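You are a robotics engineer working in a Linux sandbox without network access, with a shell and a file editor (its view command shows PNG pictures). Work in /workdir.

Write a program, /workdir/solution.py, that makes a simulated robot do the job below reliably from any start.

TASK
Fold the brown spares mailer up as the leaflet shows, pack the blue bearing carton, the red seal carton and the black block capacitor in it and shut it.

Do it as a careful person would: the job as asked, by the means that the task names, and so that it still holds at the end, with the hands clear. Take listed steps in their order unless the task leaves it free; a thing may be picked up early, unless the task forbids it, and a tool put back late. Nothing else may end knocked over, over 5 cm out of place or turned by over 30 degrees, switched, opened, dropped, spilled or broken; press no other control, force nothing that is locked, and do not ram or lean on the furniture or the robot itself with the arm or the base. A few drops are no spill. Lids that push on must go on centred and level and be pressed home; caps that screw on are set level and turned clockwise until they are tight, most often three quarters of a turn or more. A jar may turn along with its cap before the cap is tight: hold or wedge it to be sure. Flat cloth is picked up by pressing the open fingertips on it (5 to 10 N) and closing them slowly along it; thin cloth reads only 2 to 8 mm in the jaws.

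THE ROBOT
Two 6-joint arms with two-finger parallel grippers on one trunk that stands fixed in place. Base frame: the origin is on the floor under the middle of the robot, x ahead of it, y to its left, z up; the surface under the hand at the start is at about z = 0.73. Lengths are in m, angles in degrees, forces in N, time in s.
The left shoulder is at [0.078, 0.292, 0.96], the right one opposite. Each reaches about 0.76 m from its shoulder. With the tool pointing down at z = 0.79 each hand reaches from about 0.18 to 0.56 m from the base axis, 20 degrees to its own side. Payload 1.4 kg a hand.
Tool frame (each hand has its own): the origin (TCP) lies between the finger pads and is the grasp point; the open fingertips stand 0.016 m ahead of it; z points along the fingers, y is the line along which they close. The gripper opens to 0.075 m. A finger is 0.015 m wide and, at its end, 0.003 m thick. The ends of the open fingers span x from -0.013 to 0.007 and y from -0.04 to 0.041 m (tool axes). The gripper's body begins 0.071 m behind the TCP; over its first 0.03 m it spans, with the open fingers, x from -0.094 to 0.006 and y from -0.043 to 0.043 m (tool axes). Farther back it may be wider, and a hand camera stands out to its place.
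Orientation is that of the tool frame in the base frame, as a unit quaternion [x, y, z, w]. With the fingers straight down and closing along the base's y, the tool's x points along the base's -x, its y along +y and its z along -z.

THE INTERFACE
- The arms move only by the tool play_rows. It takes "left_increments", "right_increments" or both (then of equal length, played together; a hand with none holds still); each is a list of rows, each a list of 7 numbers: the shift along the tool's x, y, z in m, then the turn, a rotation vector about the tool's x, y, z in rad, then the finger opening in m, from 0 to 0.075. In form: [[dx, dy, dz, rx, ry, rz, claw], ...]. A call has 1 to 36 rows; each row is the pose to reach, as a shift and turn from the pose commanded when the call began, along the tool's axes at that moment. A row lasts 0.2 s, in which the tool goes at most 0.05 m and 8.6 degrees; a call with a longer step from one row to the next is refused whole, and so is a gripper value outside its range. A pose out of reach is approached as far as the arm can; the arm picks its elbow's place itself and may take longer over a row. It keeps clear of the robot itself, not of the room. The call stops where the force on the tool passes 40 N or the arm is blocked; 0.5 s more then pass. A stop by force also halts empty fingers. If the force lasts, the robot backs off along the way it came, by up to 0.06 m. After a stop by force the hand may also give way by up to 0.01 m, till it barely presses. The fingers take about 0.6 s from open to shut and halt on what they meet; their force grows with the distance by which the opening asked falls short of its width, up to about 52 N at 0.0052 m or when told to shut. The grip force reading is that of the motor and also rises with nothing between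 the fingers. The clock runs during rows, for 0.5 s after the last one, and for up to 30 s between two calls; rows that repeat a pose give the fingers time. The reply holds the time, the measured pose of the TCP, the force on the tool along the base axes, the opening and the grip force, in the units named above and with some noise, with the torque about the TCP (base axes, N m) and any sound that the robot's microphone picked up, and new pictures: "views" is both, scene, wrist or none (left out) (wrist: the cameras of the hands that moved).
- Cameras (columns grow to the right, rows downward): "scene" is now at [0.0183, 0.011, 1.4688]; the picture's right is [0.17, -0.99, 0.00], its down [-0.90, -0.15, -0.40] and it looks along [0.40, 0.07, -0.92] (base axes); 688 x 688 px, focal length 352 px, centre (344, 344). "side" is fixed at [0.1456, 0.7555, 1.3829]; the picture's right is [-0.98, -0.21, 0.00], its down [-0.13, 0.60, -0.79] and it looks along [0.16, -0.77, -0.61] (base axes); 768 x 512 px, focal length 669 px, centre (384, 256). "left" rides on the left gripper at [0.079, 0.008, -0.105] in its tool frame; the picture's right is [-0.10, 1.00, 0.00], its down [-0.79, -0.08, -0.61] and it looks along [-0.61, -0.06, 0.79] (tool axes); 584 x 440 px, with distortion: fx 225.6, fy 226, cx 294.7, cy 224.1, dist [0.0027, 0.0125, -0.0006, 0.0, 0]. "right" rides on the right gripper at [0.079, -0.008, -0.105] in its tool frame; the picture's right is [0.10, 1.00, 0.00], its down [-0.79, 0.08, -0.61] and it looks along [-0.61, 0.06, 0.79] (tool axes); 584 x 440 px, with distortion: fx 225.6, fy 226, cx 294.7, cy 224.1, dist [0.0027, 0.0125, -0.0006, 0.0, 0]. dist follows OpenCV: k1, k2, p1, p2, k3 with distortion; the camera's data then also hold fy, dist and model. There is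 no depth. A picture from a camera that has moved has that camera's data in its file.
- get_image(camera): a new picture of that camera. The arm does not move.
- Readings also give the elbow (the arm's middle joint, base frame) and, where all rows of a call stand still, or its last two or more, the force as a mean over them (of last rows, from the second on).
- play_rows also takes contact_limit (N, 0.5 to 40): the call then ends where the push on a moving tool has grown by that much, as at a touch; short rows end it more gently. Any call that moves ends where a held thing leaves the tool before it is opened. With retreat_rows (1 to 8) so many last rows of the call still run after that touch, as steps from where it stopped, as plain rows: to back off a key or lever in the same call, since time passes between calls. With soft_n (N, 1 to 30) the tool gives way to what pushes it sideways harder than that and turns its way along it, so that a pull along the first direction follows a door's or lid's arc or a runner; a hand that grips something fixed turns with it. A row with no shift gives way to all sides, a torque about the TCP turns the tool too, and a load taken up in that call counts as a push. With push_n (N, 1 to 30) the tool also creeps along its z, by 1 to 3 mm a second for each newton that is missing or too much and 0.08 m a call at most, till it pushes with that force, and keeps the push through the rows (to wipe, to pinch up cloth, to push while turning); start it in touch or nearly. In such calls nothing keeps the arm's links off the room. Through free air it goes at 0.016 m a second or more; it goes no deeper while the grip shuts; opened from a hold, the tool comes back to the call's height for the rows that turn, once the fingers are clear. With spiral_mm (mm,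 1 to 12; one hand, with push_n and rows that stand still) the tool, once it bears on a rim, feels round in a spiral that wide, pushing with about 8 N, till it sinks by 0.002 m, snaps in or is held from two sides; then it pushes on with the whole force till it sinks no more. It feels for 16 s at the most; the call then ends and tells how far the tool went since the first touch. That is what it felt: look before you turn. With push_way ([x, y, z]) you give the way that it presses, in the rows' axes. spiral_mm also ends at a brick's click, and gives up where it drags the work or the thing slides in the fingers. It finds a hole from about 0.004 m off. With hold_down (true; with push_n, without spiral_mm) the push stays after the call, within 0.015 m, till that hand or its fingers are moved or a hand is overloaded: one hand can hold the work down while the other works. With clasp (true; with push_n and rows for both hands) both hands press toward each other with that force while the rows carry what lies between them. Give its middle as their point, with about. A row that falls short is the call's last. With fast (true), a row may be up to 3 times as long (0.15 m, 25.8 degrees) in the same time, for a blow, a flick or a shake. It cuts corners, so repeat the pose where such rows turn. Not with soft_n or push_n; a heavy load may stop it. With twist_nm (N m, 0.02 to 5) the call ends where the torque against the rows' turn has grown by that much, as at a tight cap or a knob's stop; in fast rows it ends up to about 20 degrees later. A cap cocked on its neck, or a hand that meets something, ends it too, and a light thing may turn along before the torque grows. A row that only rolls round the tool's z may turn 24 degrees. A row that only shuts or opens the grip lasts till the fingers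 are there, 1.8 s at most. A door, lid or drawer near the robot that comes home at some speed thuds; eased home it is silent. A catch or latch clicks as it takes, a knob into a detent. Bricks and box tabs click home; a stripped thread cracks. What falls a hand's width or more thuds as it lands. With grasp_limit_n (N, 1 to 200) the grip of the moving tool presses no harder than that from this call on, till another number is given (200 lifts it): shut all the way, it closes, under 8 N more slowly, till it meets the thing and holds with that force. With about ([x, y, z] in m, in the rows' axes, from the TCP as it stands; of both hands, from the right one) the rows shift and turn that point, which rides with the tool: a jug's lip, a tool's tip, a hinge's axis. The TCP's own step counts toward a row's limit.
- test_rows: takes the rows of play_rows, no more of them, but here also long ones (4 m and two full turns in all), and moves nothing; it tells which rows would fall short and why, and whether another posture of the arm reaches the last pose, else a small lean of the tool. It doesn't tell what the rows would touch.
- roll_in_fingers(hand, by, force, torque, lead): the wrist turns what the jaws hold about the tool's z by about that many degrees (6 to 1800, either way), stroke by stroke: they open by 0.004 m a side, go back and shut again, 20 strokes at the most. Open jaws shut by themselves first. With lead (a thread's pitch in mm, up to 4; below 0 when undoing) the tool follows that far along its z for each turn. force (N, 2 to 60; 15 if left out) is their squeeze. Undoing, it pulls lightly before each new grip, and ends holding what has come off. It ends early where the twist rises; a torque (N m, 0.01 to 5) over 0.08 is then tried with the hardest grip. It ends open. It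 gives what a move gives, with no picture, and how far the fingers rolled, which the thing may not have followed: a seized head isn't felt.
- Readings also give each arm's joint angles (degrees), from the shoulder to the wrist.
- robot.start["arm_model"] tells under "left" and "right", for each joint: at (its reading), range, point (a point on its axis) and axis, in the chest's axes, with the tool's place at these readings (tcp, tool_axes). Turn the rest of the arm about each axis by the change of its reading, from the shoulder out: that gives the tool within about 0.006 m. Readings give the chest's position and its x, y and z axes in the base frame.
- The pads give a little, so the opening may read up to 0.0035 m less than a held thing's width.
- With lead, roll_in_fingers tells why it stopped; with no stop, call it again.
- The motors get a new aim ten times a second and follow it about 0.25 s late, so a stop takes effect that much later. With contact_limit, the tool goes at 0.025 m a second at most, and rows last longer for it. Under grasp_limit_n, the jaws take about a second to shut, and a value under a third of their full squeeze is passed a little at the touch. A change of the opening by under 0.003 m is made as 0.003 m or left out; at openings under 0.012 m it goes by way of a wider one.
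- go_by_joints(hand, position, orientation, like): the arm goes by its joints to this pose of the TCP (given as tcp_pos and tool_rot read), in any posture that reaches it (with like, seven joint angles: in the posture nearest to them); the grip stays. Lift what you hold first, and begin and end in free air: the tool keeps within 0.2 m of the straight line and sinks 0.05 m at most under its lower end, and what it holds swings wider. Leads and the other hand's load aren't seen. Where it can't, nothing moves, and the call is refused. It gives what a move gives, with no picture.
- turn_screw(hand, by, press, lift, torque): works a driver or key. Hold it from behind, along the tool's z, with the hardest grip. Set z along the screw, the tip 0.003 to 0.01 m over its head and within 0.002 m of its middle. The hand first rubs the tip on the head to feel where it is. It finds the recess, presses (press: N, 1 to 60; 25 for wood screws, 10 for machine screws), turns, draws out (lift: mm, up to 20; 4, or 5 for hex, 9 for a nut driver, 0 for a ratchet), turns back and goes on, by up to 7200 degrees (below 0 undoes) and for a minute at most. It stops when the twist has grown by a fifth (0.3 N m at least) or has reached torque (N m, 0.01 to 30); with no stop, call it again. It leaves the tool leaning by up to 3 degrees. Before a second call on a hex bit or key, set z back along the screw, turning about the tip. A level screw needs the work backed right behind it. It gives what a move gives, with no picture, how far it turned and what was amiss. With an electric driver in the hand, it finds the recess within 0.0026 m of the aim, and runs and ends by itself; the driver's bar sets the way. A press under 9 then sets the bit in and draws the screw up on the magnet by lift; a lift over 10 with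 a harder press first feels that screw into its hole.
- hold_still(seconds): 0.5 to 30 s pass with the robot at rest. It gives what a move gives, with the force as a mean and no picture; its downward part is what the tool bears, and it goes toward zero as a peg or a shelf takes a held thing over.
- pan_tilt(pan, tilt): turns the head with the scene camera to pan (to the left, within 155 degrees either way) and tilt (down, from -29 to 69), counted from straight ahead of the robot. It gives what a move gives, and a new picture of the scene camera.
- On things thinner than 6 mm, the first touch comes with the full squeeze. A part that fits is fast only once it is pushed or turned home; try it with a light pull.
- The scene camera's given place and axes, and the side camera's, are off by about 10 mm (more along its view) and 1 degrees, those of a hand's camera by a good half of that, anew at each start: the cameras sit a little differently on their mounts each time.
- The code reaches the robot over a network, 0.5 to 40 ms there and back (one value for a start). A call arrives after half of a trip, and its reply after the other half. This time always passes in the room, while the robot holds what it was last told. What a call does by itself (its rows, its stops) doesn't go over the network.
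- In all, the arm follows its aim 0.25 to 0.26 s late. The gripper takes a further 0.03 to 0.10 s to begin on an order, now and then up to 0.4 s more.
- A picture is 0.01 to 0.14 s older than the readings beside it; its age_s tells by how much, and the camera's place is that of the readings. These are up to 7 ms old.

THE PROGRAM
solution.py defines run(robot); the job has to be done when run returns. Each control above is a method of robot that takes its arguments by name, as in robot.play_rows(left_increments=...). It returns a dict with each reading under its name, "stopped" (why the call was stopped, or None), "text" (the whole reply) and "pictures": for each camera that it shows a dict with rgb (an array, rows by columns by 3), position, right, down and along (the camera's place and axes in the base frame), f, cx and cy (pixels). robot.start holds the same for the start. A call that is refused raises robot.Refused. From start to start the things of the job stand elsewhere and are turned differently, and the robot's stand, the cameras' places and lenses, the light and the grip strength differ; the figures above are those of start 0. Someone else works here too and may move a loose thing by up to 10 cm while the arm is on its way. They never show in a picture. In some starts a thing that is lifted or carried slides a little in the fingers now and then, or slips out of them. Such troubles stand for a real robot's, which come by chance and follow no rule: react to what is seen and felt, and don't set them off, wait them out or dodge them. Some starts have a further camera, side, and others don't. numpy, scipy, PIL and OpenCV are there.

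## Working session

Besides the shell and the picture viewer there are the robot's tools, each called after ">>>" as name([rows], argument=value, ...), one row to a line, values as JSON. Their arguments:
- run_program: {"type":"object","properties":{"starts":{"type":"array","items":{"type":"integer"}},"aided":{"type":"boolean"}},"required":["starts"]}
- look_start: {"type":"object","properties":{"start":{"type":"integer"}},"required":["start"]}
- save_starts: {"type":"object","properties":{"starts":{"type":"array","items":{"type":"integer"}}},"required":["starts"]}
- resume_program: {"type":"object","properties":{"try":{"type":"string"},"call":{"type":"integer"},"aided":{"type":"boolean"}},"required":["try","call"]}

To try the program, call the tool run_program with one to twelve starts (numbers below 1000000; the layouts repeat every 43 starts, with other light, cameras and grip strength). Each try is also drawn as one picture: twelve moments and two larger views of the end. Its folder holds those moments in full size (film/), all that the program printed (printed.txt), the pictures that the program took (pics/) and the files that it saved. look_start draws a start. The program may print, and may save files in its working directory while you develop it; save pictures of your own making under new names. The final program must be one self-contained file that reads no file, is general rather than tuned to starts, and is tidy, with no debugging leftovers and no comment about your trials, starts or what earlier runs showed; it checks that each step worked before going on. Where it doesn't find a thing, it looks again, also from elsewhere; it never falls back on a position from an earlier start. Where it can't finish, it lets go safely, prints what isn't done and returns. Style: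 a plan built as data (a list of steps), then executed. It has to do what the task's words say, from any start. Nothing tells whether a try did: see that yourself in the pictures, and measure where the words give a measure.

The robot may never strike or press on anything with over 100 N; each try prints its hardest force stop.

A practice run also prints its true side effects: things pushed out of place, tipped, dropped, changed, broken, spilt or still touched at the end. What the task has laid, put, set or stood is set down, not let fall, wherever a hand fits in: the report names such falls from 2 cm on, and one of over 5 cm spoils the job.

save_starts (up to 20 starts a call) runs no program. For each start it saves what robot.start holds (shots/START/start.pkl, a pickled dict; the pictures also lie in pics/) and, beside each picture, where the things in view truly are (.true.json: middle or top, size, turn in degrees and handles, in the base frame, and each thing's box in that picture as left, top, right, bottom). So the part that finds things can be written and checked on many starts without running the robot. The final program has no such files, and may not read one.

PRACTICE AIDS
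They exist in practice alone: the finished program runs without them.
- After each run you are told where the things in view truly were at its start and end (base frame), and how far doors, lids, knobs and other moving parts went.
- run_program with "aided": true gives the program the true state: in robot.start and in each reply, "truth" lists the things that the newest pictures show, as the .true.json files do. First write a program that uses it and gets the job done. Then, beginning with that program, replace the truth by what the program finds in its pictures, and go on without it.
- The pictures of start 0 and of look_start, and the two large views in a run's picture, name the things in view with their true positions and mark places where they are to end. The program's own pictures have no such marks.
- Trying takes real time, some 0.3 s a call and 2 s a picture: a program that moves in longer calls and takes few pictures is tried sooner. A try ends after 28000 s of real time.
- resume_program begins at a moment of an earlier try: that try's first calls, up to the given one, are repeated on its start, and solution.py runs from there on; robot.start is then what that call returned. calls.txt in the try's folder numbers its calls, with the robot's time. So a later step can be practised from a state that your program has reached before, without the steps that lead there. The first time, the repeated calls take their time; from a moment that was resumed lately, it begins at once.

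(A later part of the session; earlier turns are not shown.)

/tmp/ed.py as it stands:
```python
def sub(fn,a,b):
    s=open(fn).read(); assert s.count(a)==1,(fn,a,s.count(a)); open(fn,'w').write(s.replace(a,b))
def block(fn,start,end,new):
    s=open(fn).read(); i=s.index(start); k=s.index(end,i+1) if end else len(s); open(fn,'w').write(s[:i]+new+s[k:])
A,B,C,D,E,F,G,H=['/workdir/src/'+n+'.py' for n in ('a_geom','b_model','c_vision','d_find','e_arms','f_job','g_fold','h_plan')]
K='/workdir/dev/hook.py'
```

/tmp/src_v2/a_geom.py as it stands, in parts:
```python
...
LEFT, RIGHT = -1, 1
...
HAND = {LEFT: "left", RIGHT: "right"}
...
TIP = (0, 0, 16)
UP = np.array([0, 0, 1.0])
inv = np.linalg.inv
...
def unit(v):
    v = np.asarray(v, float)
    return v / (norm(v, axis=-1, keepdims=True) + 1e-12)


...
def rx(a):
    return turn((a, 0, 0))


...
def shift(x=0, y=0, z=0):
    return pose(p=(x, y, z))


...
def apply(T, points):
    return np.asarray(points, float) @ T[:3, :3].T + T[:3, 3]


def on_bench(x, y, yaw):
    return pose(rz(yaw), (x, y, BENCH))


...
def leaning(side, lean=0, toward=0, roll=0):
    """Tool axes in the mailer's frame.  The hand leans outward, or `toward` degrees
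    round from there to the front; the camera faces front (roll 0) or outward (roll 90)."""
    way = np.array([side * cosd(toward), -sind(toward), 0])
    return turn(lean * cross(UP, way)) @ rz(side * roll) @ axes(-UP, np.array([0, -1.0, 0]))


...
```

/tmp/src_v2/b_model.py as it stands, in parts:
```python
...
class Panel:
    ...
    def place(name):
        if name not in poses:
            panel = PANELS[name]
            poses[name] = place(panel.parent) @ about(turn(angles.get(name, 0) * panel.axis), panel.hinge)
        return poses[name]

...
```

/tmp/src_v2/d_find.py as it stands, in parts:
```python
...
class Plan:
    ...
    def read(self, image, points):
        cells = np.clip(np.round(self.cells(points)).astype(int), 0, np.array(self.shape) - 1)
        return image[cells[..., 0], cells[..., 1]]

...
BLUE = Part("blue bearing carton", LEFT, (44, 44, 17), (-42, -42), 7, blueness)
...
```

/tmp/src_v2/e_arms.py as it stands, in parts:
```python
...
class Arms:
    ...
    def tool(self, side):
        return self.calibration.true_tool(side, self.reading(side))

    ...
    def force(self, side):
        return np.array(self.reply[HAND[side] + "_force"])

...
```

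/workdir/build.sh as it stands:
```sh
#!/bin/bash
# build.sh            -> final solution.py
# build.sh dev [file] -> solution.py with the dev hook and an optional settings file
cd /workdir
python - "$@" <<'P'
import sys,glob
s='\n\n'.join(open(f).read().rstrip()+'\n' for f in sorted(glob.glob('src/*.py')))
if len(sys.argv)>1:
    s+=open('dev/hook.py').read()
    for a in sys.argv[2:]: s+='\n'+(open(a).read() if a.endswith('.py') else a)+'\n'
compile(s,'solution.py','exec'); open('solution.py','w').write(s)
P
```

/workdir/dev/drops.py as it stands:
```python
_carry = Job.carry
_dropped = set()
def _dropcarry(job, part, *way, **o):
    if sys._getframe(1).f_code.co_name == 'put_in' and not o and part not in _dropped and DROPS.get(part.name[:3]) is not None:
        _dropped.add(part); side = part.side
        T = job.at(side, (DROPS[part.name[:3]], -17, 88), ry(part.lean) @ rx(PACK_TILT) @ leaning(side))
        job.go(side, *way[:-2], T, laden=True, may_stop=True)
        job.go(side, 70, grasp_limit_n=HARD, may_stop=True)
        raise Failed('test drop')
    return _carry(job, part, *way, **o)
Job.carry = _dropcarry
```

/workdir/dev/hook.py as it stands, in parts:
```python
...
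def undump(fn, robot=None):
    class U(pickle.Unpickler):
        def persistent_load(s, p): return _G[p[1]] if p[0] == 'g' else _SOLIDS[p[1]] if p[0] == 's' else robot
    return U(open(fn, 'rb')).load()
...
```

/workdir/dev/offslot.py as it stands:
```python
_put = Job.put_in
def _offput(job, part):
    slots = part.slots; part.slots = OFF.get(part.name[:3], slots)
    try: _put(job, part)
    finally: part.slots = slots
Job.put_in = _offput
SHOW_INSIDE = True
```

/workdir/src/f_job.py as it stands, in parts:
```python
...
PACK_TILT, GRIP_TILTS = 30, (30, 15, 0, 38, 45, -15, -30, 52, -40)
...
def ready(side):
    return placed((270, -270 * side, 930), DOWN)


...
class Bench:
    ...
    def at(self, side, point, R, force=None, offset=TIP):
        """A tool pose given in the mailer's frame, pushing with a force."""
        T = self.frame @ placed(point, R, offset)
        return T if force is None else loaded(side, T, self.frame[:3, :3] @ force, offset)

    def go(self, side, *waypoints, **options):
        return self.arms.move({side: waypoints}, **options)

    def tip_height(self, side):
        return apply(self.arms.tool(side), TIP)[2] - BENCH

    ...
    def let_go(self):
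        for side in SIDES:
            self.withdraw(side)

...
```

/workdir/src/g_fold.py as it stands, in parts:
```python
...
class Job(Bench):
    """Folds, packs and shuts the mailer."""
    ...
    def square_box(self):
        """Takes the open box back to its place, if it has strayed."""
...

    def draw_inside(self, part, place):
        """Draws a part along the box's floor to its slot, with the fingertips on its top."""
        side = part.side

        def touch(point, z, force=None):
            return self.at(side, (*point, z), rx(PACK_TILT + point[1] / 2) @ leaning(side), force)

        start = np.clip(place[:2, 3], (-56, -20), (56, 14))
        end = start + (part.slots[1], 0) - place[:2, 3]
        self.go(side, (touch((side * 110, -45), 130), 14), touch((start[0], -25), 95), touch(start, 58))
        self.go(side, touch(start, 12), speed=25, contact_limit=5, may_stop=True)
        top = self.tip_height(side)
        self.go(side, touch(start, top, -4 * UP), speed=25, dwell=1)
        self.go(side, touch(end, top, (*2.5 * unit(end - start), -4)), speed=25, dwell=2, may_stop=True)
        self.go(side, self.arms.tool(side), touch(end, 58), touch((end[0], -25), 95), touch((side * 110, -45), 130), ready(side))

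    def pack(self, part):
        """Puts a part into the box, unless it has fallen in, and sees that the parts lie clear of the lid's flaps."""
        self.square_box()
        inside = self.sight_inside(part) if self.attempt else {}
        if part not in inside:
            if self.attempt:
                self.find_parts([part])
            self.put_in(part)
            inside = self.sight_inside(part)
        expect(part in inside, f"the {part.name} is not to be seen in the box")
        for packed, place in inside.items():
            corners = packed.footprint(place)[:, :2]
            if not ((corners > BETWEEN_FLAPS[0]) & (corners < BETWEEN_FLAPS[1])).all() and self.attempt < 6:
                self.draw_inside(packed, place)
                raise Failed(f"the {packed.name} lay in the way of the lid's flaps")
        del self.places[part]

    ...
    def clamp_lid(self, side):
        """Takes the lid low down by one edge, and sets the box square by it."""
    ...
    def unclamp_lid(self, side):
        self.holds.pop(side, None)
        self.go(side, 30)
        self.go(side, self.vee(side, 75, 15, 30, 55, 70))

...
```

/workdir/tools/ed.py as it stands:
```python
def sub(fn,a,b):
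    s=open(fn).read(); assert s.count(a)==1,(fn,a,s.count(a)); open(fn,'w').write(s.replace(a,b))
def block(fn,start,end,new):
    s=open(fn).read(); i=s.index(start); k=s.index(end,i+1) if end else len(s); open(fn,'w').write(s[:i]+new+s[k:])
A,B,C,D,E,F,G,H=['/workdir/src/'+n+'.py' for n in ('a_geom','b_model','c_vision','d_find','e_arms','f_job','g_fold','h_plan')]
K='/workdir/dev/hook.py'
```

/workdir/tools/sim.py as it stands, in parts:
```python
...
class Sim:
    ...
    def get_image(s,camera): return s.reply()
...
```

```bash
cd /workdir; cat > dev/e35.py <<'E'
def _rel(job, part):
    job.arms.robot.get_image(camera=HAND[part.side]); job.arms.robot.get_image(camera='scene')
    T = job.arms.robot.truth; m, t = T['m'], T[part.name]
    X = inv(on_bench(m['centre'][0] * 1e3, m['centre'][1] * 1e3, m['yaw'])) @ on_bench(t['centre'][0] * 1e3, t['centre'][1] * 1e3, t['yaw'])
    return X, m
def EXTRA(job):
    part, side = BLUE, LEFT
    def touch(point, z, force=None, tilt=30):
        return job.at(side, (*point, z), rx(tilt) @ leaning(side), force)
    job.go(side, (touch((side * 110, -45), 130), 14), touch((-45, -25), 95), touch((-45, 0), 58))
    for N, tilt, op, dx in ((4, 30, 14, 10), (8, 30, 14, 10), (8, 30, 14, -10), (12, 30, 14, 10), (8, 15, 14, -10), (8, 15, 0, 10), (8, 30, 0, -10), (8, 45, 14, 10)):
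        X, m = _rel(job, part); start = X[:2, 3]; end = start + (dx, 0)
        job.go(side, (touch(start, 40, tilt=tilt), op), dwell=1)
        job.go(side, touch(start, 12, tilt=tilt), speed=25, contact_limit=5, may_stop=True)
        top = job.tip_height(side)
        job.go(side, touch(start, top, -N * UP, tilt), speed=25, dwell=1); f0 = job.arms.force(side); a = job.arms.tool(side)
        job.go(side, touch(end, top, (*0.6 * N * unit(end - start), -N), tilt), speed=25, dwell=2, may_stop=True); f1 = job.arms.force(side); b = job.arms.tool(side)
        job.go(side, job.arms.tool(side), touch(end, 58, tilt=tilt))
        Y, m2 = _rel(job, part)
        print(N, tilt, op, dx, 'top', round(top, 1), 'F', f0, f1, 'hand', -(b - a)[1, 3].round(1), 'part', start, Y[:2, 3], 'box', np.subtract(m2['centre'], m['centre'])[:2] * 1e3)
STOP = 20
E
./build.sh dev dev/e35.py; python - <<'E'
exec(open('/workdir/tools/off.py').read())
print(undump('/workdir/runs/137_start283/state_20.pkl')[1])
E
head -3 runs/137_start283/calls.txt; tail -2 runs/137_start283/calls.txt
```

```text
366
1 2.4 s play_rows
2 3.5 s pan_tilt
3 3.5 s get_image
489 660.1 s get_image
490 660.1 s get_image
```

>>> resume_program(try="137_start283", call=366, aided=true)

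```text
start 283: the program ran to its end; ended at 561 s after 92 calls; force stops 0; side effects: none; picture: runs/138_start283/film.png
truly, at the start (base frame, m): brown spares mailer middle [0.428, -0.097, 0.731], turned -114.0 degrees; blue bearing carton middle [0.459, 0.213, 0.738], turned 10.0 degrees; brown spares mailer inside top [0.432, -0.098, 0.733], turned -114.0 degrees; red seal carton middle [0.29, 0.055, 0.74], turned 105.0 degrees; black block capacitor middle [0.601, -0.376, 0.739], turned -124.0 degrees; brown spares mailer right wall top middle [0.363, -0.243, 0.731], turned to -0.0 degrees (shut 90.0, open 0.0); brown spares mailer right outer wall middle [0.377, -0.211, 0.731], turned to -0.0 degrees (shut 90.0, open 0.0); brown spares mailer right inner wall middle [0.349, -0.274, 0.731], turned to -0.0 degrees (shut 90.0, open 0.0); brown spares mailer right front ear middle [0.308, -0.166, 0.731], turned to -0.0 degrees (shut 90.0, open 0.0); brown spares mailer left front ear middle [0.399, 0.039, 0.731], turned to -0.0 degrees (shut 90.0, open 0.0); brown spares mailer right back ear middle [0.457, -0.233, 0.731], turned to 0.0 degrees (shut 90.0, open 0.0); brown spares mailer front wall middle [0.353, -0.063, 0.731], turned to 0.0 degrees (shut 90.0, open 0.0); brown spares mailer left outer wall middle [0.479, 0.018, 0.731], turned to -0.0 degrees (shut 90.0, open 0.0); brown spares mailer left wall top middle [0.493, 0.049, 0.731], turned to -0.0 degrees (shut 90.0, open 0.0); brown spares mailer back wall middle [0.504, -0.13, 0.731], turned to -0.0 degrees (shut 90.0, open 0.0); brown spares mailer right lid wing middle [0.535, -0.259, 0.731], turned to 0.0 degrees (shut 90.0, open 0.0)
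truly, at the end (base frame, m): brown spares mailer middle [0.379, 0.009, 0.731], turned -90.0 degrees; blue bearing carton middle [0.372, 0.06, 0.741], turned 3.0 degrees; brown spares mailer inside top [0.383, 0.009, 0.733], turned -90.0 degrees; red seal carton middle [0.517, 0.332, 0.74], turned -176.0 degrees; black block capacitor middle [0.601, -0.376, 0.739], turned -124.0 degrees; brown spares mailer left wall top middle [0.379, 0.099, 0.795], turned to 79.8 degrees (shut 90.0, open 0.0); brown spares mailer left inner wall middle [0.379, 0.096, 0.765], turned to 99.4 degrees (shut 90.0, open 0.0); brown spares mailer left outer wall middle [0.379, 0.103, 0.763], turned to 89.6 degrees (shut 90.0, open 0.0); brown spares mailer front wall middle [0.327, 0.009, 0.763], turned to 89.1 degrees (shut 90.0, open 0.0); brown spares mailer back wall middle [0.43, 0.009, 0.763], turned to 89.5 degrees (shut 90.0, open 0.0); brown spares mailer lid middle [0.432, 0.009, 0.844], turned to -0.8 degrees (shut 90.0, open 0.0); brown spares mailer left lid wing middle [0.433, 0.114, 0.844], turned to -1.1 degrees (shut 90.0, open 0.0); brown spares mailer right inner wall middle [0.378, -0.077, 0.765], turned to 98.1 degrees (shut 90.0, open 0.0); brown spares mailer right wall top middle [0.378, -0.081, 0.795], turned to 81.1 degrees (shut 90.0, open 0.0); brown spares mailer right outer wall middle [0.378, -0.084, 0.763], turned to 89.6 degrees (shut 90.0, open 0.0); brown spares mailer tuck flap middle [0.434, 0.009, 0.922], turned to -0.3 degrees (shut 90.0, open 0.0)
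truly, parts that move: brown spares mailer right wall top turns from 90 (shut) to 0 (open) degrees: -0 at the start, -0 to 81.1 on the way, 81.1 at the end; brown spares mailer right outer wall turns from 90 (shut) to 0 (open) degrees: -0 at the start, -0 to 89.6 on the way, 89.6 at the end; brown spares mailer right inner wall turns from 90 (shut) to 0 (open) degrees: -0 at the start, -0 to 98.2 on the way, 98.1 at the end; brown spares mailer right front ear turns from 90 (shut) to 0 (open) degrees: -0 at the start, -0 to -0 on the way, -0 at the end; brown spares mailer left front ear turns from 90 (shut) to 0 (open) degrees: -0 at the start, -0 to 89.5 on the way, 89.5 at the end; brown spares mailer right back ear turns from 90 (shut) to 0 (open) degrees: 0 at the start, 0 to 0 on the way, 0 at the end; brown spares mailer front wall turns from 90 (shut) to 0 (open) degrees: 0 at the start, 0 to 89.5 on the way, 89.1 at the end; brown spares mailer left outer wall turns from 90 (shut) to 0 (open) degrees: -0 at the start, -0 to 89.6 on the way, 89.6 at the end
resume 137_start283/state_20.pkl 20
4 30 14 10 top 25.1 F [-0.8 -0.8  5.8] [-0.9  1.4 -0.1] hand 12.1 part [-48.    1.2] [-47.    2.2] box [ 0. -2.]
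8 30 14 10 top 24.9 F [-0.3 -0.8  3.2] [-0.1  1.8  5.9] hand 13.8 part [-47.    2.2] [-47.    1.2] box [ 1. -6.]
8 30 14 -10 top 24.9 F [ 0.3 -0.1  4.8] [ 0.4 -2.8  7.1] hand -13.2 part [-47.    1.2] [-49.    2.1] box [0. 5.]
12 30 14 10 top 24.9 F [ 0.5 -0.8 11.1] [0.3 2.9 6.2] hand 19.0 part [-49.    2.1] [-48.    1.2] box [  0. -11.]
8 15 14 -10 top 23.6 F [ 0.3 -0.2  4.8] [-1.5 -2.2  4.7] hand -17.2 part [-48.    1.2] [-49.9  -3.6] box [14. 12.]
8 15 0 10 top 21.7 F [-0.4  0.   5. ] [0.2 1.7 5. ] hand 19.2 part [-49.9  -3.6] [-49.9  -3.9] box [  5. -11.]
8 30 0 -10 top 25.0 F [ 1.  -0.3  2.5] [-0.1 -3.   5.9] hand -19.9 part [-49.9  -3.9] [-50.9  -3.9] box [-5. 16.]
8 45 14 10 top 38.8 F [ 0.2 -1.4  1.8] [ 0.6  0.9 -0.2] hand 23.2 part [-50.9  -3.9] [-51.  -7.] box [-18.  -2.]
```

```bash
cd /workdir; sed -i 's/^    part, side = BLUE, LEFT$/    part, side = BLUE, LEFT; job.clamp_lid(RIGHT)/; s/for N, tilt, op, dx in .*:/for N, tilt, op, dx in ((4, 30, 14, 10), (4, 30, 14, -10), (8, 30, 14, 10), (8, 30, 14, -10), (6, 30, 14, 10), (6, 30, 14, -10), (12, 30, 14, 10)):/' dev/e35.py; ./build.sh dev dev/e35.py
```

```text
(no output)
```

>>> resume_program(try="137_start283", call=366, aided=true)

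```text
start 283: the program ran to its end; ended at 558 s after 90 calls; force stops 0; side effects: pk mailer lid is still touched; pk mailer right dust is still touched; picture: runs/139_start283/film.png
truly, at the start (base frame, m): brown spares mailer middle [0.428, -0.097, 0.731], turned -114.0 degrees; blue bearing carton middle [0.459, 0.213, 0.738], turned 10.0 degrees; brown spares mailer inside top [0.432, -0.098, 0.733], turned -114.0 degrees; red seal carton middle [0.29, 0.055, 0.74], turned 105.0 degrees; black block capacitor middle [0.601, -0.376, 0.739], turned -124.0 degrees; brown spares mailer right wall top middle [0.363, -0.243, 0.731], turned to -0.0 degrees (shut 90.0, open 0.0); brown spares mailer right outer wall middle [0.377, -0.211, 0.731], turned to -0.0 degrees (shut 90.0, open 0.0); brown spares mailer right inner wall middle [0.349, -0.274, 0.731], turned to -0.0 degrees (shut 90.0, open 0.0); brown spares mailer right front ear middle [0.308, -0.166, 0.731], turned to -0.0 degrees (shut 90.0, open 0.0); brown spares mailer left front ear middle [0.399, 0.039, 0.731], turned to -0.0 degrees (shut 90.0, open 0.0); brown spares mailer right back ear middle [0.457, -0.233, 0.731], turned to 0.0 degrees (shut 90.0, open 0.0); brown spares mailer front wall middle [0.353, -0.063, 0.731], turned to 0.0 degrees (shut 90.0, open 0.0); brown spares mailer left outer wall middle [0.479, 0.018, 0.731], turned to -0.0 degrees (shut 90.0, open 0.0); brown spares mailer left wall top middle [0.493, 0.049, 0.731], turned to -0.0 degrees (shut 90.0, open 0.0); brown spares mailer back wall middle [0.504, -0.13, 0.731], turned to -0.0 degrees (shut 90.0, open 0.0); brown spares mailer right lid wing middle [0.535, -0.259, 0.731], turned to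 0.0 degrees (shut 90.0, open 0.0)
truly, at the end (base frame, m): brown spares mailer middle [0.392, 0.014, 0.732], turned -89.0 degrees; blue bearing carton middle [0.388, 0.041, 0.742], turned 0.0 degrees; brown spares mailer inside top [0.396, 0.014, 0.733], turned -89.0 degrees; red seal carton middle [0.517, 0.332, 0.74], turned -176.0 degrees; black block capacitor middle [0.601, -0.376, 0.739], turned -124.0 degrees; brown spares mailer right lid wing middle [0.442, -0.091, 0.844], turned to -0.3 degrees (shut 90.0, open 0.0); brown spares mailer front wall middle [0.34, 0.013, 0.763], turned to 89.5 degrees (shut 90.0, open 0.0); brown spares mailer right wall top middle [0.393, -0.077, 0.795], turned to 81.1 degrees (shut 90.0, open 0.0); brown spares mailer left wall top middle [0.39, 0.104, 0.795], turned to 79.7 degrees (shut 90.0, open 0.0); brown spares mailer left inner wall middle [0.39, 0.1, 0.765], turned to 99.5 degrees (shut 90.0, open 0.0); brown spares mailer left outer wall middle [0.39, 0.107, 0.763], turned to 89.6 degrees (shut 90.0, open 0.0); brown spares mailer back wall middle [0.443, 0.014, 0.763], turned to 90.3 degrees (shut 90.0, open 0.0); brown spares mailer right inner wall middle [0.393, -0.073, 0.765], turned to 98.1 degrees (shut 90.0, open 0.0); brown spares mailer lid middle [0.44, 0.014, 0.844], turned to 2.4 degrees (shut 90.0, open 0.0); brown spares mailer right outer wall middle [0.393, -0.08, 0.763], turned to 89.6 degrees (shut 90.0, open 0.0); brown spares mailer left lid wing middle [0.439, 0.119, 0.844], turned to -1.0 degrees (shut 90.0, open 0.0)
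truly, parts that move: brown spares mailer right wall top turns from 90 (shut) to 0 (open) degrees: -0 at the start, -0 to 81.1 on the way, 81.1 at the end; brown spares mailer right outer wall turns from 90 (shut) to 0 (open) degrees: -0 at the start, -0 to 89.6 on the way, 89.6 at the end; brown spares mailer right inner wall turns from 90 (shut) to 0 (open) degrees: -0 at the start, -0 to 98.1 on the way, 98.1 at the end; brown spares mailer right front ear turns from 90 (shut) to 0 (open) degrees: -0 at the start, -0 to 89.4 on the way, 89.4 at the end; brown spares mailer left front ear turns from 90 (shut) to 0 (open) degrees: -0 at the start, -0 to 89.5 on the way, 89.5 at the end; brown spares mailer right back ear turns from 90 (shut) to 0 (open) degrees: 0 at the start, 0 to 0 on the way, 0 at the end; brown spares mailer front wall turns from 90 (shut) to 0 (open) degrees: 0 at the start, 0 to 89.5 on the way, 89.5 at the end; brown spares mailer left outer wall turns from 90 (shut) to 0 (open) degrees: -0 at the start, -0 to 89.6 on the way, 89.6 at the end
resume 138_start283/state_20.pkl 20
4 30 14 10 top 24.9 F [-0.8  0.3  4.6] [-1.1  3.1  4.4] hand 9.9 part [-47.    0.8] [-45.    0.8] box [1. 1.]
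4 30 14 -10 top 24.7 F [-0.4  0.1  4.2] [-0.3 -2.5  3.3] hand -9.3 part [-45.    0.8] [-50.    0.9] box [0. 0.]
8 30 14 10 top 25.0 F [ 0.1 -0.5  7.3] [0.3 1.9 5.6] hand 13.9 part [-50.    0.9] [-41.   -1.3] box [1. 0.]
8 30 14 -10 top 25.0 F [ 0.2 -1.5  6.2] [-0.4 -4.1  8.7] hand -12.6 part [-41.   -1.3] [-48.   -0.2] box [0. 1.]
6 30 14 10 top 25.0 F [ 1.5 -0.4  3.6] [-0.7  0.8  4.5] hand 15.2 part [-48.   -0.2] [-35.   -0.4] box [0. 0.]
6 30 14 -10 top 24.9 F [-1.1 -0.5  5.4] [ 0.  -1.9  3.6] hand -12.2 part [-35.   -0.4] [-41.   -0.3] box [0. 0.]
12 30 14 10 top 24.8 F [ 0.3 -0.4 10.6] [-1.   3.4  8.3] hand 18.4 part [-41.   -0.3] [-27.1  -3.5] box [1. 0.]
```

```bash
cd /workdir; python - <<'E'
exec(open('/workdir/tools/ed.py').read())
block(G,'    def draw_inside(','    def pack(','''    def draw_inside(self, part, place):
        """Draws a part along the box's floor to its slot, with the fingertips on its top, while the other hand holds the lid."""
        side = LEFT if place[0, 3] < 0 else RIGHT

        def touch(point, z, force=None):
            return self.at(side, (*point, z), rx(PACK_TILT + point[1] / 2) @ leaning(side), force)

        start = np.clip(place[:2, 3], (-56, -20), (56, 14))
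        end = start + (part.slots[1], 0) - place[:2, 3]
        self.clamp_lid(-side)
        self.go(side, (touch((side * 110, -45), 130), 14), touch((start[0], -25), 95), touch(start, 58))
        self.go(side, touch(start, 12), speed=25, contact_limit=5, may_stop=True)
        top = self.tip_height(side)
        self.go(side, touch(start, top, -6 * UP), speed=25, dwell=1)
        self.go(side, touch(end, top, (*3.5 * unit(end - start), -6)), speed=25, dwell=2, may_stop=True)
        self.go(side, self.arms.tool(side), touch(end, 58), touch((end[0], -25), 95), touch((side * 110, -45), 130), ready(side))
        self.unclamp_lid(-side)

''')
sub(G,'''lie clear of the lid's flaps."""
        self.square_box()
''','''lie clear of the lid's flaps."""
        if self.holds:
            self.let_go()
        self.square_box()
''')
E
sed -n '/def pack/,/---- the lid/p' src/g_fold.py; ./build.sh dev dev/offslot.py "OFF={'blu':(-46,-51),'bla':(53,55)}" "VERBOSE=lambda i: i>27"
```

```text
    def pack(self, part):
        """Puts a part into the box, unless it has fallen in, and sees that the parts lie clear of the lid's flaps."""
        if self.holds:
            self.let_go()
        self.square_box()
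        inside = self.sight_inside(part) if self.attempt else {}
        if part not in inside:
            if self.attempt:
                self.find_parts([part])
            self.put_in(part)
            inside = self.sight_inside(part)
        expect(part in inside, f"the {part.name} is not to be seen in the box")
        for packed, place in inside.items():
            corners = packed.footprint(place)[:, :2]
            if not ((corners > BETWEEN_FLAPS[0]) & (corners < BETWEEN_FLAPS[1])).all() and self.attempt < 6:
                self.draw_inside(packed, place)
                raise Failed(f"the {packed.name} lay in the way of the lid's flaps")
        del self.places[part]

    # ---- the lid
```

>>> resume_program(try="131_start283", call=307, aided=true)

```text
start 283: the program ran to its end; ended at 670 s after 192 calls; force stops 0; side effects: none; picture: runs/140_start283/film.png
truly, at the start (base frame, m): brown spares mailer middle [0.428, -0.097, 0.731], turned -114.0 degrees; blue bearing carton middle [0.459, 0.213, 0.738], turned 10.0 degrees; brown spares mailer inside top [0.432, -0.098, 0.733], turned -114.0 degrees; red seal carton middle [0.29, 0.055, 0.74], turned 105.0 degrees; black block capacitor middle [0.601, -0.376, 0.739], turned -124.0 degrees; brown spares mailer right wall top middle [0.363, -0.243, 0.731], turned to -0.0 degrees (shut 90.0, open 0.0); brown spares mailer right outer wall middle [0.377, -0.211, 0.731], turned to -0.0 degrees (shut 90.0, open 0.0); brown spares mailer right inner wall middle [0.349, -0.274, 0.731], turned to -0.0 degrees (shut 90.0, open 0.0); brown spares mailer right front ear middle [0.308, -0.166, 0.731], turned to -0.0 degrees (shut 90.0, open 0.0); brown spares mailer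 left front ear middle [0.399, 0.039, 0.731], turned to -0.0 degrees (shut 90.0, open 0.0); brown spares mailer right back ear middle [0.457, -0.233, 0.731], turned to 0.0 degrees (shut 90.0, open 0.0); brown spares mailer front wall middle [0.353, -0.063, 0.731], turned to 0.0 degrees (shut 90.0, open 0.0); brown spares mailer left outer wall middle [0.479, 0.018, 0.731], turned to -0.0 degrees (shut 90.0, open 0.0); brown spares mailer left wall top middle [0.493, 0.049, 0.731], turned to -0.0 degrees (shut 90.0, open 0.0); brown spares mailer back wall middle [0.504, -0.13, 0.731], turned to -0.0 degrees (shut 90.0, open 0.0); brown spares mailer right lid wing middle [0.535, -0.259, 0.731], turned to 0.0 degrees (shut 90.0, open 0.0)
truly, at the end (base frame, m): brown spares mailer middle [0.382, 0.007, 0.731], turned -86.0 degrees; blue bearing carton middle [0.378, 0.051, 0.741], turned 5.0 degrees; brown spares mailer inside top [0.386, 0.007, 0.733], turned -86.0 degrees; red seal carton middle [0.38, 0.001, 0.743], turned -175.0 degrees; black block capacitor middle [0.384, -0.035, 0.742], turned -175.0 degrees; brown spares mailer right wall top middle [0.389, -0.083, 0.795], turned to 81.1 degrees (shut 90.0, open 0.0); brown spares mailer left wall top middle [0.376, 0.097, 0.795], turned to 79.8 degrees (shut 90.0, open 0.0); large former block middle [0.37, 0.39, 0.736], turned -8.0 degrees; brown spares mailer right outer wall middle [0.389, -0.086, 0.763], turned to 89.6 degrees (shut 90.0, open 0.0); brown spares mailer left outer wall middle [0.375, 0.1, 0.763], turned to 89.6 degrees (shut 90.0, open 0.0); brown spares mailer right inner wall middle [0.389, -0.079, 0.765], turned to 98.1 degrees (shut 90.0, open 0.0); brown spares mailer left inner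 wall middle [0.376, 0.093, 0.765], turned to 99.4 degrees (shut 90.0, open 0.0); brown spares mailer left lid wing middle [0.378, 0.085, 0.769], turned to 98.9 degrees (shut 90.0, open 0.0); brown spares mailer right lid wing middle [0.389, -0.07, 0.77], turned to 103.2 degrees (shut 90.0, open 0.0); small former block middle [0.38, 0.49, 0.736], turned 8.0 degrees; brown spares mailer front wall middle [0.33, 0.003, 0.763], turned to 89.2 degrees (shut 90.0, open 0.0)
truly, parts that move: brown spares mailer right wall top turns from 90 (shut) to 0 (open) degrees: -0 at the start, -0 to 81.1 on the way, 81.1 at the end; brown spares mailer right outer wall turns from 90 (shut) to 0 (open) degrees: -0 at the start, -0 to 89.6 on the way, 89.6 at the end; brown spares mailer right inner wall turns from 90 (shut) to 0 (open) degrees: -0 at the start, -0 to 98.1 on the way, 98.1 at the end; brown spares mailer right front ear turns from 90 (shut) to 0 (open) degrees: -0 at the start, -0 to 89.5 on the way, 89.5 at the end; brown spares mailer left front ear turns from 90 (shut) to 0 (open) degrees: -0 at the start, -0 to 89.5 on the way, 89.5 at the end; brown spares mailer right back ear turns from 90 (shut) to 0 (open) degrees: 0 at the start, 0 to 89.4 on the way, 89.4 at the end; brown spares mailer front wall turns from 90 (shut) to 0 (open) degrees: 0 at the start, 0 to 89.5 on the way, 89.2 at the end; brown spares mailer left outer wall turns from 90 (shut) to 0 (open) degrees: -0 at the start, -0 to 89.6 on the way, 89.6 at the end
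resume 137_start283/state_19.pkl 19
   blu -47,1,0/-48,1,1
   [343] REACH right row 1 (row 1: the arm can't take that pose from this posture; short by 0.0 m and 3.0 degrees)
19 [307-348] FAIL 382,4,-90/387,15,-89 iR93/98 :: pack the blue bearing carton: the blue bearing carton lay in the way of the lid's flaps
   [352] REACH right row 5 (row 5: joint 6 at its end (1 is at the shoulder); short by 0.011 m and 0.0 degrees)
   blu -41,1,0/-45,-0,1
   blu -41,1,0/-45,-0,1 red 5,1,-5/6,-0,1
   bla 53,3,0/55,5,1
21 [379-420] FAIL 385,-2,-89/389,7,-88 :: pack the black block capacitor: the black block capacitor lay in the way of the lid's flaps
   [422] REACH left  row 5 (row 5: joint 6 at its end (1 is at the shoulder); short by 0.02 m and 1.0 degrees)
   bla 41,-1,-1/41,1,-0
28 [488] shut the lid: 378,-2,-86/382,7,-86 lid93 iR93/98
UNDONE []
```

```bash
cd /workdir; python - <<'E'
exec(open('/workdir/tools/ed.py').read())
sub(G,'''        self.unclamp_lid(-side)

''','''        self.unclamp_lid(-side)
        self.go(-side, ready(-side))

''')
E
cat > dev/low.py <<'E'
_take = Job.take
def _lowtake(job, part, hold, leeway=0):
    return shift(z=-11) @ _take(job, part, hold, leeway)
Job.take = _lowtake
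_c2 = Job.carry
def _c(job, part, *way, **o):
    d = _c2(job, part, *way, **o)
    if 'contact_limit' in o: print('   carry', part.name[:3], d, apply(inv(job.frame), apply(job.arms.tool(part.side), TIP)))
    return d
Job.carry = _c
SHOW_INSIDE = True
E
./build.sh dev dev/low.py "VERBOSE=lambda i: i>27"
```

```text
(no output)
```

>>> resume_program(try="131_start279", call=315, aided=true)

```text
start 279: the program ran to its end; ended at 604 s after 128 calls; force stops 0; side effects: none; picture: runs/141_start279/film.png
truly, at the start (base frame, m): brown spares mailer middle [0.249, -0.035, 0.731], turned -95.0 degrees; blue bearing carton middle [0.517, 0.211, 0.738], turned 1.0 degrees; brown spares mailer inside top [0.253, -0.035, 0.733], turned -95.0 degrees; red seal carton middle [0.387, 0.171, 0.74], turned 29.0 degrees; black block capacitor middle [0.236, -0.428, 0.739], turned 103.0 degrees; brown spares mailer left inner wall middle [0.265, 0.158, 0.731], turned to -0.0 degrees (shut 90.0, open 0.0); large former block middle [0.27, 0.44, 0.736], turned -8.0 degrees; brown spares mailer left wall top middle [0.263, 0.124, 0.731], turned to -0.0 degrees (shut 90.0, open 0.0); brown spares mailer left front ear middle [0.177, 0.084, 0.731], turned to -0.0 degrees (shut 90.0, open 0.0); brown spares mailer left outer wall middle [0.26, 0.09, 0.731], turned to -0.0 degrees (shut 90.0, open 0.0); brown spares mailer right back ear middle [0.321, -0.154, 0.731], turned to 0.0 degrees (shut 90.0, open 0.0); brown spares mailer right outer wall middle [0.239, -0.16, 0.731], turned to -0.0 degrees (shut 90.0, open 0.0); small former block middle [0.28, 0.54, 0.736], turned 8.0 degrees; brown spares mailer right wall top middle [0.236, -0.194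, 0.731], turned to -0.0 degrees (shut 90.0, open 0.0); steel clamp collar middle [0.395, 0.455, 0.735], turned -90.0 degrees; brown spares mailer right inner wall middle [0.233, -0.228, 0.731], turned to -0.0 degrees (shut 90.0, open 0.0)
truly, at the end (base frame, m): brown spares mailer middle [0.371, 0.006, 0.731], turned -85.0 degrees; blue bearing carton middle [0.367, 0.048, 0.741], turned 5.0 degrees; brown spares mailer inside top [0.375, 0.006, 0.733], turned -85.0 degrees; red seal carton middle [0.372, 0.005, 0.743], turned 2.0 degrees; black block capacitor middle [0.373, -0.042, 0.742], turned -176.0 degrees; brown spares mailer right wall top middle [0.379, -0.084, 0.795], turned to 81.1 degrees (shut 90.0, open 0.0); brown spares mailer left wall top middle [0.364, 0.096, 0.795], turned to 80.1 degrees (shut 90.0, open 0.0); brown spares mailer right front ear middle [0.349, -0.086, 0.762], turned to 89.5 degrees (shut 90.0, open 0.0); large former block middle [0.27, 0.44, 0.736], turned -8.0 degrees; brown spares mailer left front ear middle [0.335, 0.093, 0.762], turned to 89.5 degrees (shut 90.0, open 0.0); brown spares mailer right outer wall middle [0.379, -0.087, 0.763], turned to 89.6 degrees (shut 90.0, open 0.0); brown spares mailer left outer wall middle [0.364, 0.099, 0.763], turned to 89.6 degrees (shut 90.0, open 0.0); brown spares mailer right inner wall middle [0.378, -0.08, 0.765], turned to 98.2 degrees (shut 90.0, open 0.0); brown spares mailer left inner wall middle [0.364, 0.092, 0.765], turned to 99.2 degrees (shut 90.0, open 0.0); brown spares mailer right lid wing middle [0.379, -0.07, 0.77], turned to 103.2 degrees (shut 90.0, open 0.0); brown spares mailer left lid wing middle [0.366, 0.085, 0.77], turned to 98.3 degrees (shut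 90.0, open 0.0)
truly, parts that move: brown spares mailer left inner wall turns from 90 (shut) to 0 (open) degrees: -0 at the start, -0 to 110.7 on the way, 99.2 at the end; brown spares mailer left wall top turns from 90 (shut) to 0 (open) degrees: -0 at the start, -0.1 to 98.1 on the way, 80.1 at the end; brown spares mailer left front ear turns from 90 (shut) to 0 (open) degrees: -0 at the start, -0 to 172 on the way, 89.5 at the end; brown spares mailer left outer wall turns from 90 (shut) to 0 (open) degrees: -0 at the start, -4.4 to 90.4 on the way, 89.6 at the end; brown spares mailer right back ear turns from 90 (shut) to 0 (open) degrees: 0 at the start, 0 to 170.4 on the way, 89.5 at the end; brown spares mailer right outer wall turns from 90 (shut) to 0 (open) degrees: -0 at the start, -0 to 90.4 on the way, 89.6 at the end; brown spares mailer right wall top turns from 90 (shut) to 0 (open) degrees: -0 at the start, -0.1 to 98.2 on the way, 81.1 at the end; brown spares mailer right inner wall turns from 90 (shut) to 0 (open) degrees: -0 at the start, -0 to 108.7 on the way, 98.2 at the end
resume 131_start279/state_19.pkl 19
   carry blu False [-43.5  -1.9  11.7]
   carry blu True [-41.6  -0.9  13.3]
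   carry blu False [-42.1  -0.9  11.3]
   blu -41,-2,1/-42,0,-0
   carry red False [ 8.2 -1.6  8.5]
   carry red True [ 5.3  0.  10.1]
   carry red False [ 5.1 -0.1  8.2]
   blu -43,-3,1/-43,1,-0 red 5,-1,6/5,2,1
   carry bla False [53.4  0.7 11.6]
   carry bla True [43.  -0.3 13.7]
   carry bla False [44.  -0.2 11.6]
   bla 45,-3,1/47,1,-0
28 [432] shut the lid: 378,-4,-87/371,6,-85 lid92
UNDONE []
```

```bash
cd /workdir; ./build.sh dev dev/drops.py "DROPS={'blu':-57,'red':56}" "SHOW_INSIDE=True" "VERBOSE=lambda i: i>27"
```

```text
(no output)
```

>>> resume_program(try="131_start279", call=315, aided=true)

```text
start 279: the program ran to its end; ended at 1148 s after 574 calls; force stops 0; side effects: pk bearing was dropped, not set down; pk seal was dropped, not set down; pk capacitor was dropped, not set down; blue bearing carton was let fall 6 cm into its place; red seal carton was let fall 8 cm into its place; black block capacitor was let fall 5 cm into its place; picture: runs/142_start279/film.png
truly, at the start (base frame, m): brown spares mailer middle [0.249, -0.035, 0.731], turned -95.0 degrees; blue bearing carton middle [0.517, 0.211, 0.738], turned 1.0 degrees; brown spares mailer inside top [0.253, -0.035, 0.733], turned -95.0 degrees; red seal carton middle [0.387, 0.171, 0.74], turned 29.0 degrees; black block capacitor middle [0.236, -0.428, 0.739], turned 103.0 degrees; brown spares mailer left inner wall middle [0.265, 0.158, 0.731], turned to -0.0 degrees (shut 90.0, open 0.0); large former block middle [0.27, 0.44, 0.736], turned -8.0 degrees; brown spares mailer left wall top middle [0.263, 0.124, 0.731], turned to -0.0 degrees (shut 90.0, open 0.0); brown spares mailer left front ear middle [0.177, 0.084, 0.731], turned to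 -0.0 degrees (shut 90.0, open 0.0); brown spares mailer left outer wall middle [0.26, 0.09, 0.731], turned to -0.0 degrees (shut 90.0, open 0.0); brown spares mailer right back ear middle [0.321, -0.154, 0.731], turned to 0.0 degrees (shut 90.0, open 0.0); brown spares mailer right outer wall middle [0.239, -0.16, 0.731], turned to -0.0 degrees (shut 90.0, open 0.0); small former block middle [0.28, 0.54, 0.736], turned 8.0 degrees; brown spares mailer right wall top middle [0.236, -0.194, 0.731], turned to -0.0 degrees (shut 90.0, open 0.0); steel clamp collar middle [0.395, 0.455, 0.735], turned -90.0 degrees; brown spares mailer right inner wall middle [0.233, -0.228, 0.731], turned to -0.0 degrees (shut 90.0, open 0.0)
truly, at the end (base frame, m): brown spares mailer middle [0.325, -0.004, 0.731], turned -63.0 degrees; blue bearing carton middle [0.295, 0.032, 0.741], turned 30.0 degrees; brown spares mailer inside top [0.329, -0.002, 0.733], turned -63.0 degrees; red seal carton middle [0.329, -0.02, 0.743], turned 19.0 degrees; black block capacitor middle [0.315, -0.071, 0.749], turned -63.0 degrees; brown spares mailer right lid wing middle [0.36, -0.072, 0.814], turned to 103.4 degrees (shut 90.0, open 0.0); brown spares mailer left lid wing middle [0.289, 0.066, 0.814], turned to 98.6 degrees (shut 90.0, open 0.0); brown spares mailer left wall top middle [0.285, 0.077, 0.795], turned to 80.1 degrees (shut 90.0, open 0.0); brown spares mailer right wall top middle [0.366, -0.084, 0.795], turned to 81.4 degrees (shut 90.0, open 0.0); brown spares mailer tuck flap middle [0.288, -0.023, 0.849], turned to 83.1 degrees (shut 90.0, open 0.0); large former block middle [0.27, 0.44, 0.736], turned -8.0 degrees; brown spares mailer left outer wall middle [0.283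, 0.08, 0.763], turned to 89.6 degrees (shut 90.0, open 0.0); brown spares mailer right outer wall middle [0.368, -0.087, 0.763], turned to 89.6 degrees (shut 90.0, open 0.0); brown spares mailer right inner wall middle [0.365, -0.081, 0.765], turned to 97.8 degrees (shut 90.0, open 0.0); brown spares mailer left inner wall middle [0.286, 0.073, 0.765], turned to 99.1 degrees (shut 90.0, open 0.0); brown spares mailer lid middle [0.339, 0.003, 0.83], turned to 43.1 degrees (shut 90.0, open 0.0)
truly, parts that move: brown spares mailer left inner wall turns from 90 (shut) to 0 (open) degrees: -0 at the start, -0 to 99.2 on the way, 99.1 at the end; brown spares mailer left wall top turns from 90 (shut) to 0 (open) degrees: -0 at the start, -0 to 80.1 on the way, 80.1 at the end; brown spares mailer left front ear turns from 90 (shut) to 0 (open) degrees: -0 at the start, -0 to 89.5 on the way, 89.5 at the end; brown spares mailer left outer wall turns from 90 (shut) to 0 (open) degrees: -0 at the start, -0 to 89.7 on the way, 89.6 at the end; brown spares mailer right back ear turns from 90 (shut) to 0 (open) degrees: 0 at the start, 0 to 89.5 on the way, 89.5 at the end; brown spares mailer right outer wall turns from 90 (shut) to 0 (open) degrees: -0 at the start, -0 to 89.6 on the way, 89.6 at the end; brown spares mailer right wall top turns from 90 (shut) to 0 (open) degrees: -0 at the start, -0 to 81.4 on the way, 81.4 at the end; brown spares mailer right inner wall turns from 90 (shut) to 0 (open) degrees: -0 at the start, -0 to 98.3 on the way, 97.8 at the end
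 bearing carton: the blue bearing carton lay in the way of the lid's flaps
   blu -59,-20,1/-57,-19,1
19 [366-394] FAIL 390,6,-91/384,17,-89 tL87/80 tR87/81 :: pack the blue bearing carton: the blue bearing carton lay in the way of the lid's flaps
   blu -57,-22,1/-56,-19,1
19 [399-427] FAIL 389,6,-91/383,17,-89 tL87/80 tR88/81 :: pack the blue bearing carton: the blue bearing carton lay in the way of the lid's flaps
   blu -55,-22,1/-55,-20,1
19 [432-460] FAIL 389,6,-91/384,17,-89 tL87/80 iR92/98 :: pack the blue bearing carton: the blue bearing carton lay in the way of the lid's flaps
   blu -55,-22,1/-55,-21,2
19 [465-493] FAIL 389,6,-91/383,17,-89 tL87/80 tR87/81 :: pack the blue bearing carton: the blue bearing carton lay in the way of the lid's flaps
   blu -43,-8,1/-44,-5,3
20 [504-517] FAIL 391,6,-91/383,17,-89 lid1/1 tL87/80 tR87/81 :: pack the red seal carton: test drop
   blu -43,-8,1/-44,-5,3 red 53,-16,6/56,-14,1
20 [522-550] FAIL 392,-3,-89/386,7,-86 tL88/80 :: pack the red seal carton: the red seal carton lay in the way of the lid's flaps
   blu -43,-8,3/-44,-5,3 red 21,-4,-2/20,-1,-2
   bla 52,-43,-12/56,-32,-18
21 [561-604] FAIL 394,-5,-89/389,7,-86 tR87/81 :: pack the black block capacitor: the black block capacitor lay in the way of the lid's flaps
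   bla 56,-30,-11/58,-28,0
21 [609-637] FAIL 392,-5,-88/385,6,-86 :: pack the black block capacitor: the black block capacitor lay in the way of the lid's flaps
   bla 54,-35,-2/57,-32,0
21 [642-670] FAIL 391,-7,-89/384,5,-87 tR86/81 :: pack the black block capacitor: the black block capacitor lay in the way of the lid's flaps
  
21 [675-707] FAIL 391,-6,-89/384,5,-87 lid0/1 tL86/80 :: pack the black block capacitor: the hand missed the black block capacitor
  
21 [712-733] FAIL 391,-6,-89/384,5,-87 lid-2/1 :: pack the black block capacitor: the black block capacitor is not to be seen
  
21 [737-758] FAIL 392,-7,-89/384,5,-87 lid-0/1 tL87/80 tR86/81 :: pack the black block capacitor: the black block capacitor is not to be seen
   bla 54,-44,-6/56,-36,0
28 [823-837] FAIL 371,-7,-82/364,4,-80 lid39 tR88/81 :: shut the lid: the lid does not stay shut
28 [841-852] FAIL 359,-6,-76/352,4,-74 lid41/43 oR95/90 tR88/81 :: shut the lid: the lid does not stay shut
28 [856-867] FAIL 345,-9,-72/339,0,-70 lid42/43 wR96/103 tR88/81 :: shut the lid: the lid does not stay shut
28 [871-882] FAIL 332,-12,-65/325,-4,-63 lid43/43 wR92/103 tR87/81 :: shut the lid: the lid does not stay shut
UNDONE ['shut the lid']
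```

```bash
cd /workdir; ls; cat build.sh; ls src; wc -l src/* solution.py
```

```text
build.sh
dev
pics
runs
shots
solution.py
src
start0
tools
#!/bin/bash
# build.sh            -> final solution.py
# build.sh dev [file] -> solution.py with the dev hook and an optional settings file
cd /workdir
python - "$@" <<'P'
import sys,glob
s='\n\n'.join(open(f).read().rstrip()+'\n' for f in sorted(glob.glob('src/*.py')))
if len(sys.argv)>1:
    s+=open('dev/hook.py').read()
    for a in sys.argv[2:]: s+='\n'+(open(a).read() if a.endswith('.py') else a)+'\n'
compile(s,'solution.py','exec'); open('solution.py','w').write(s)
P
a_geom.py
b_model.py
c_vision.py
d_find.py
e_arms.py
f_job.py
g_fold.py
h_plan.py
   264 src/a_geom.py
    82 src/b_model.py
   199 src/c_vision.py
   197 src/d_find.py
   199 src/e_arms.py
   373 src/f_job.py
   630 src/g_fold.py
    64 src/h_plan.py
  2188 solution.py
  4196 total
```

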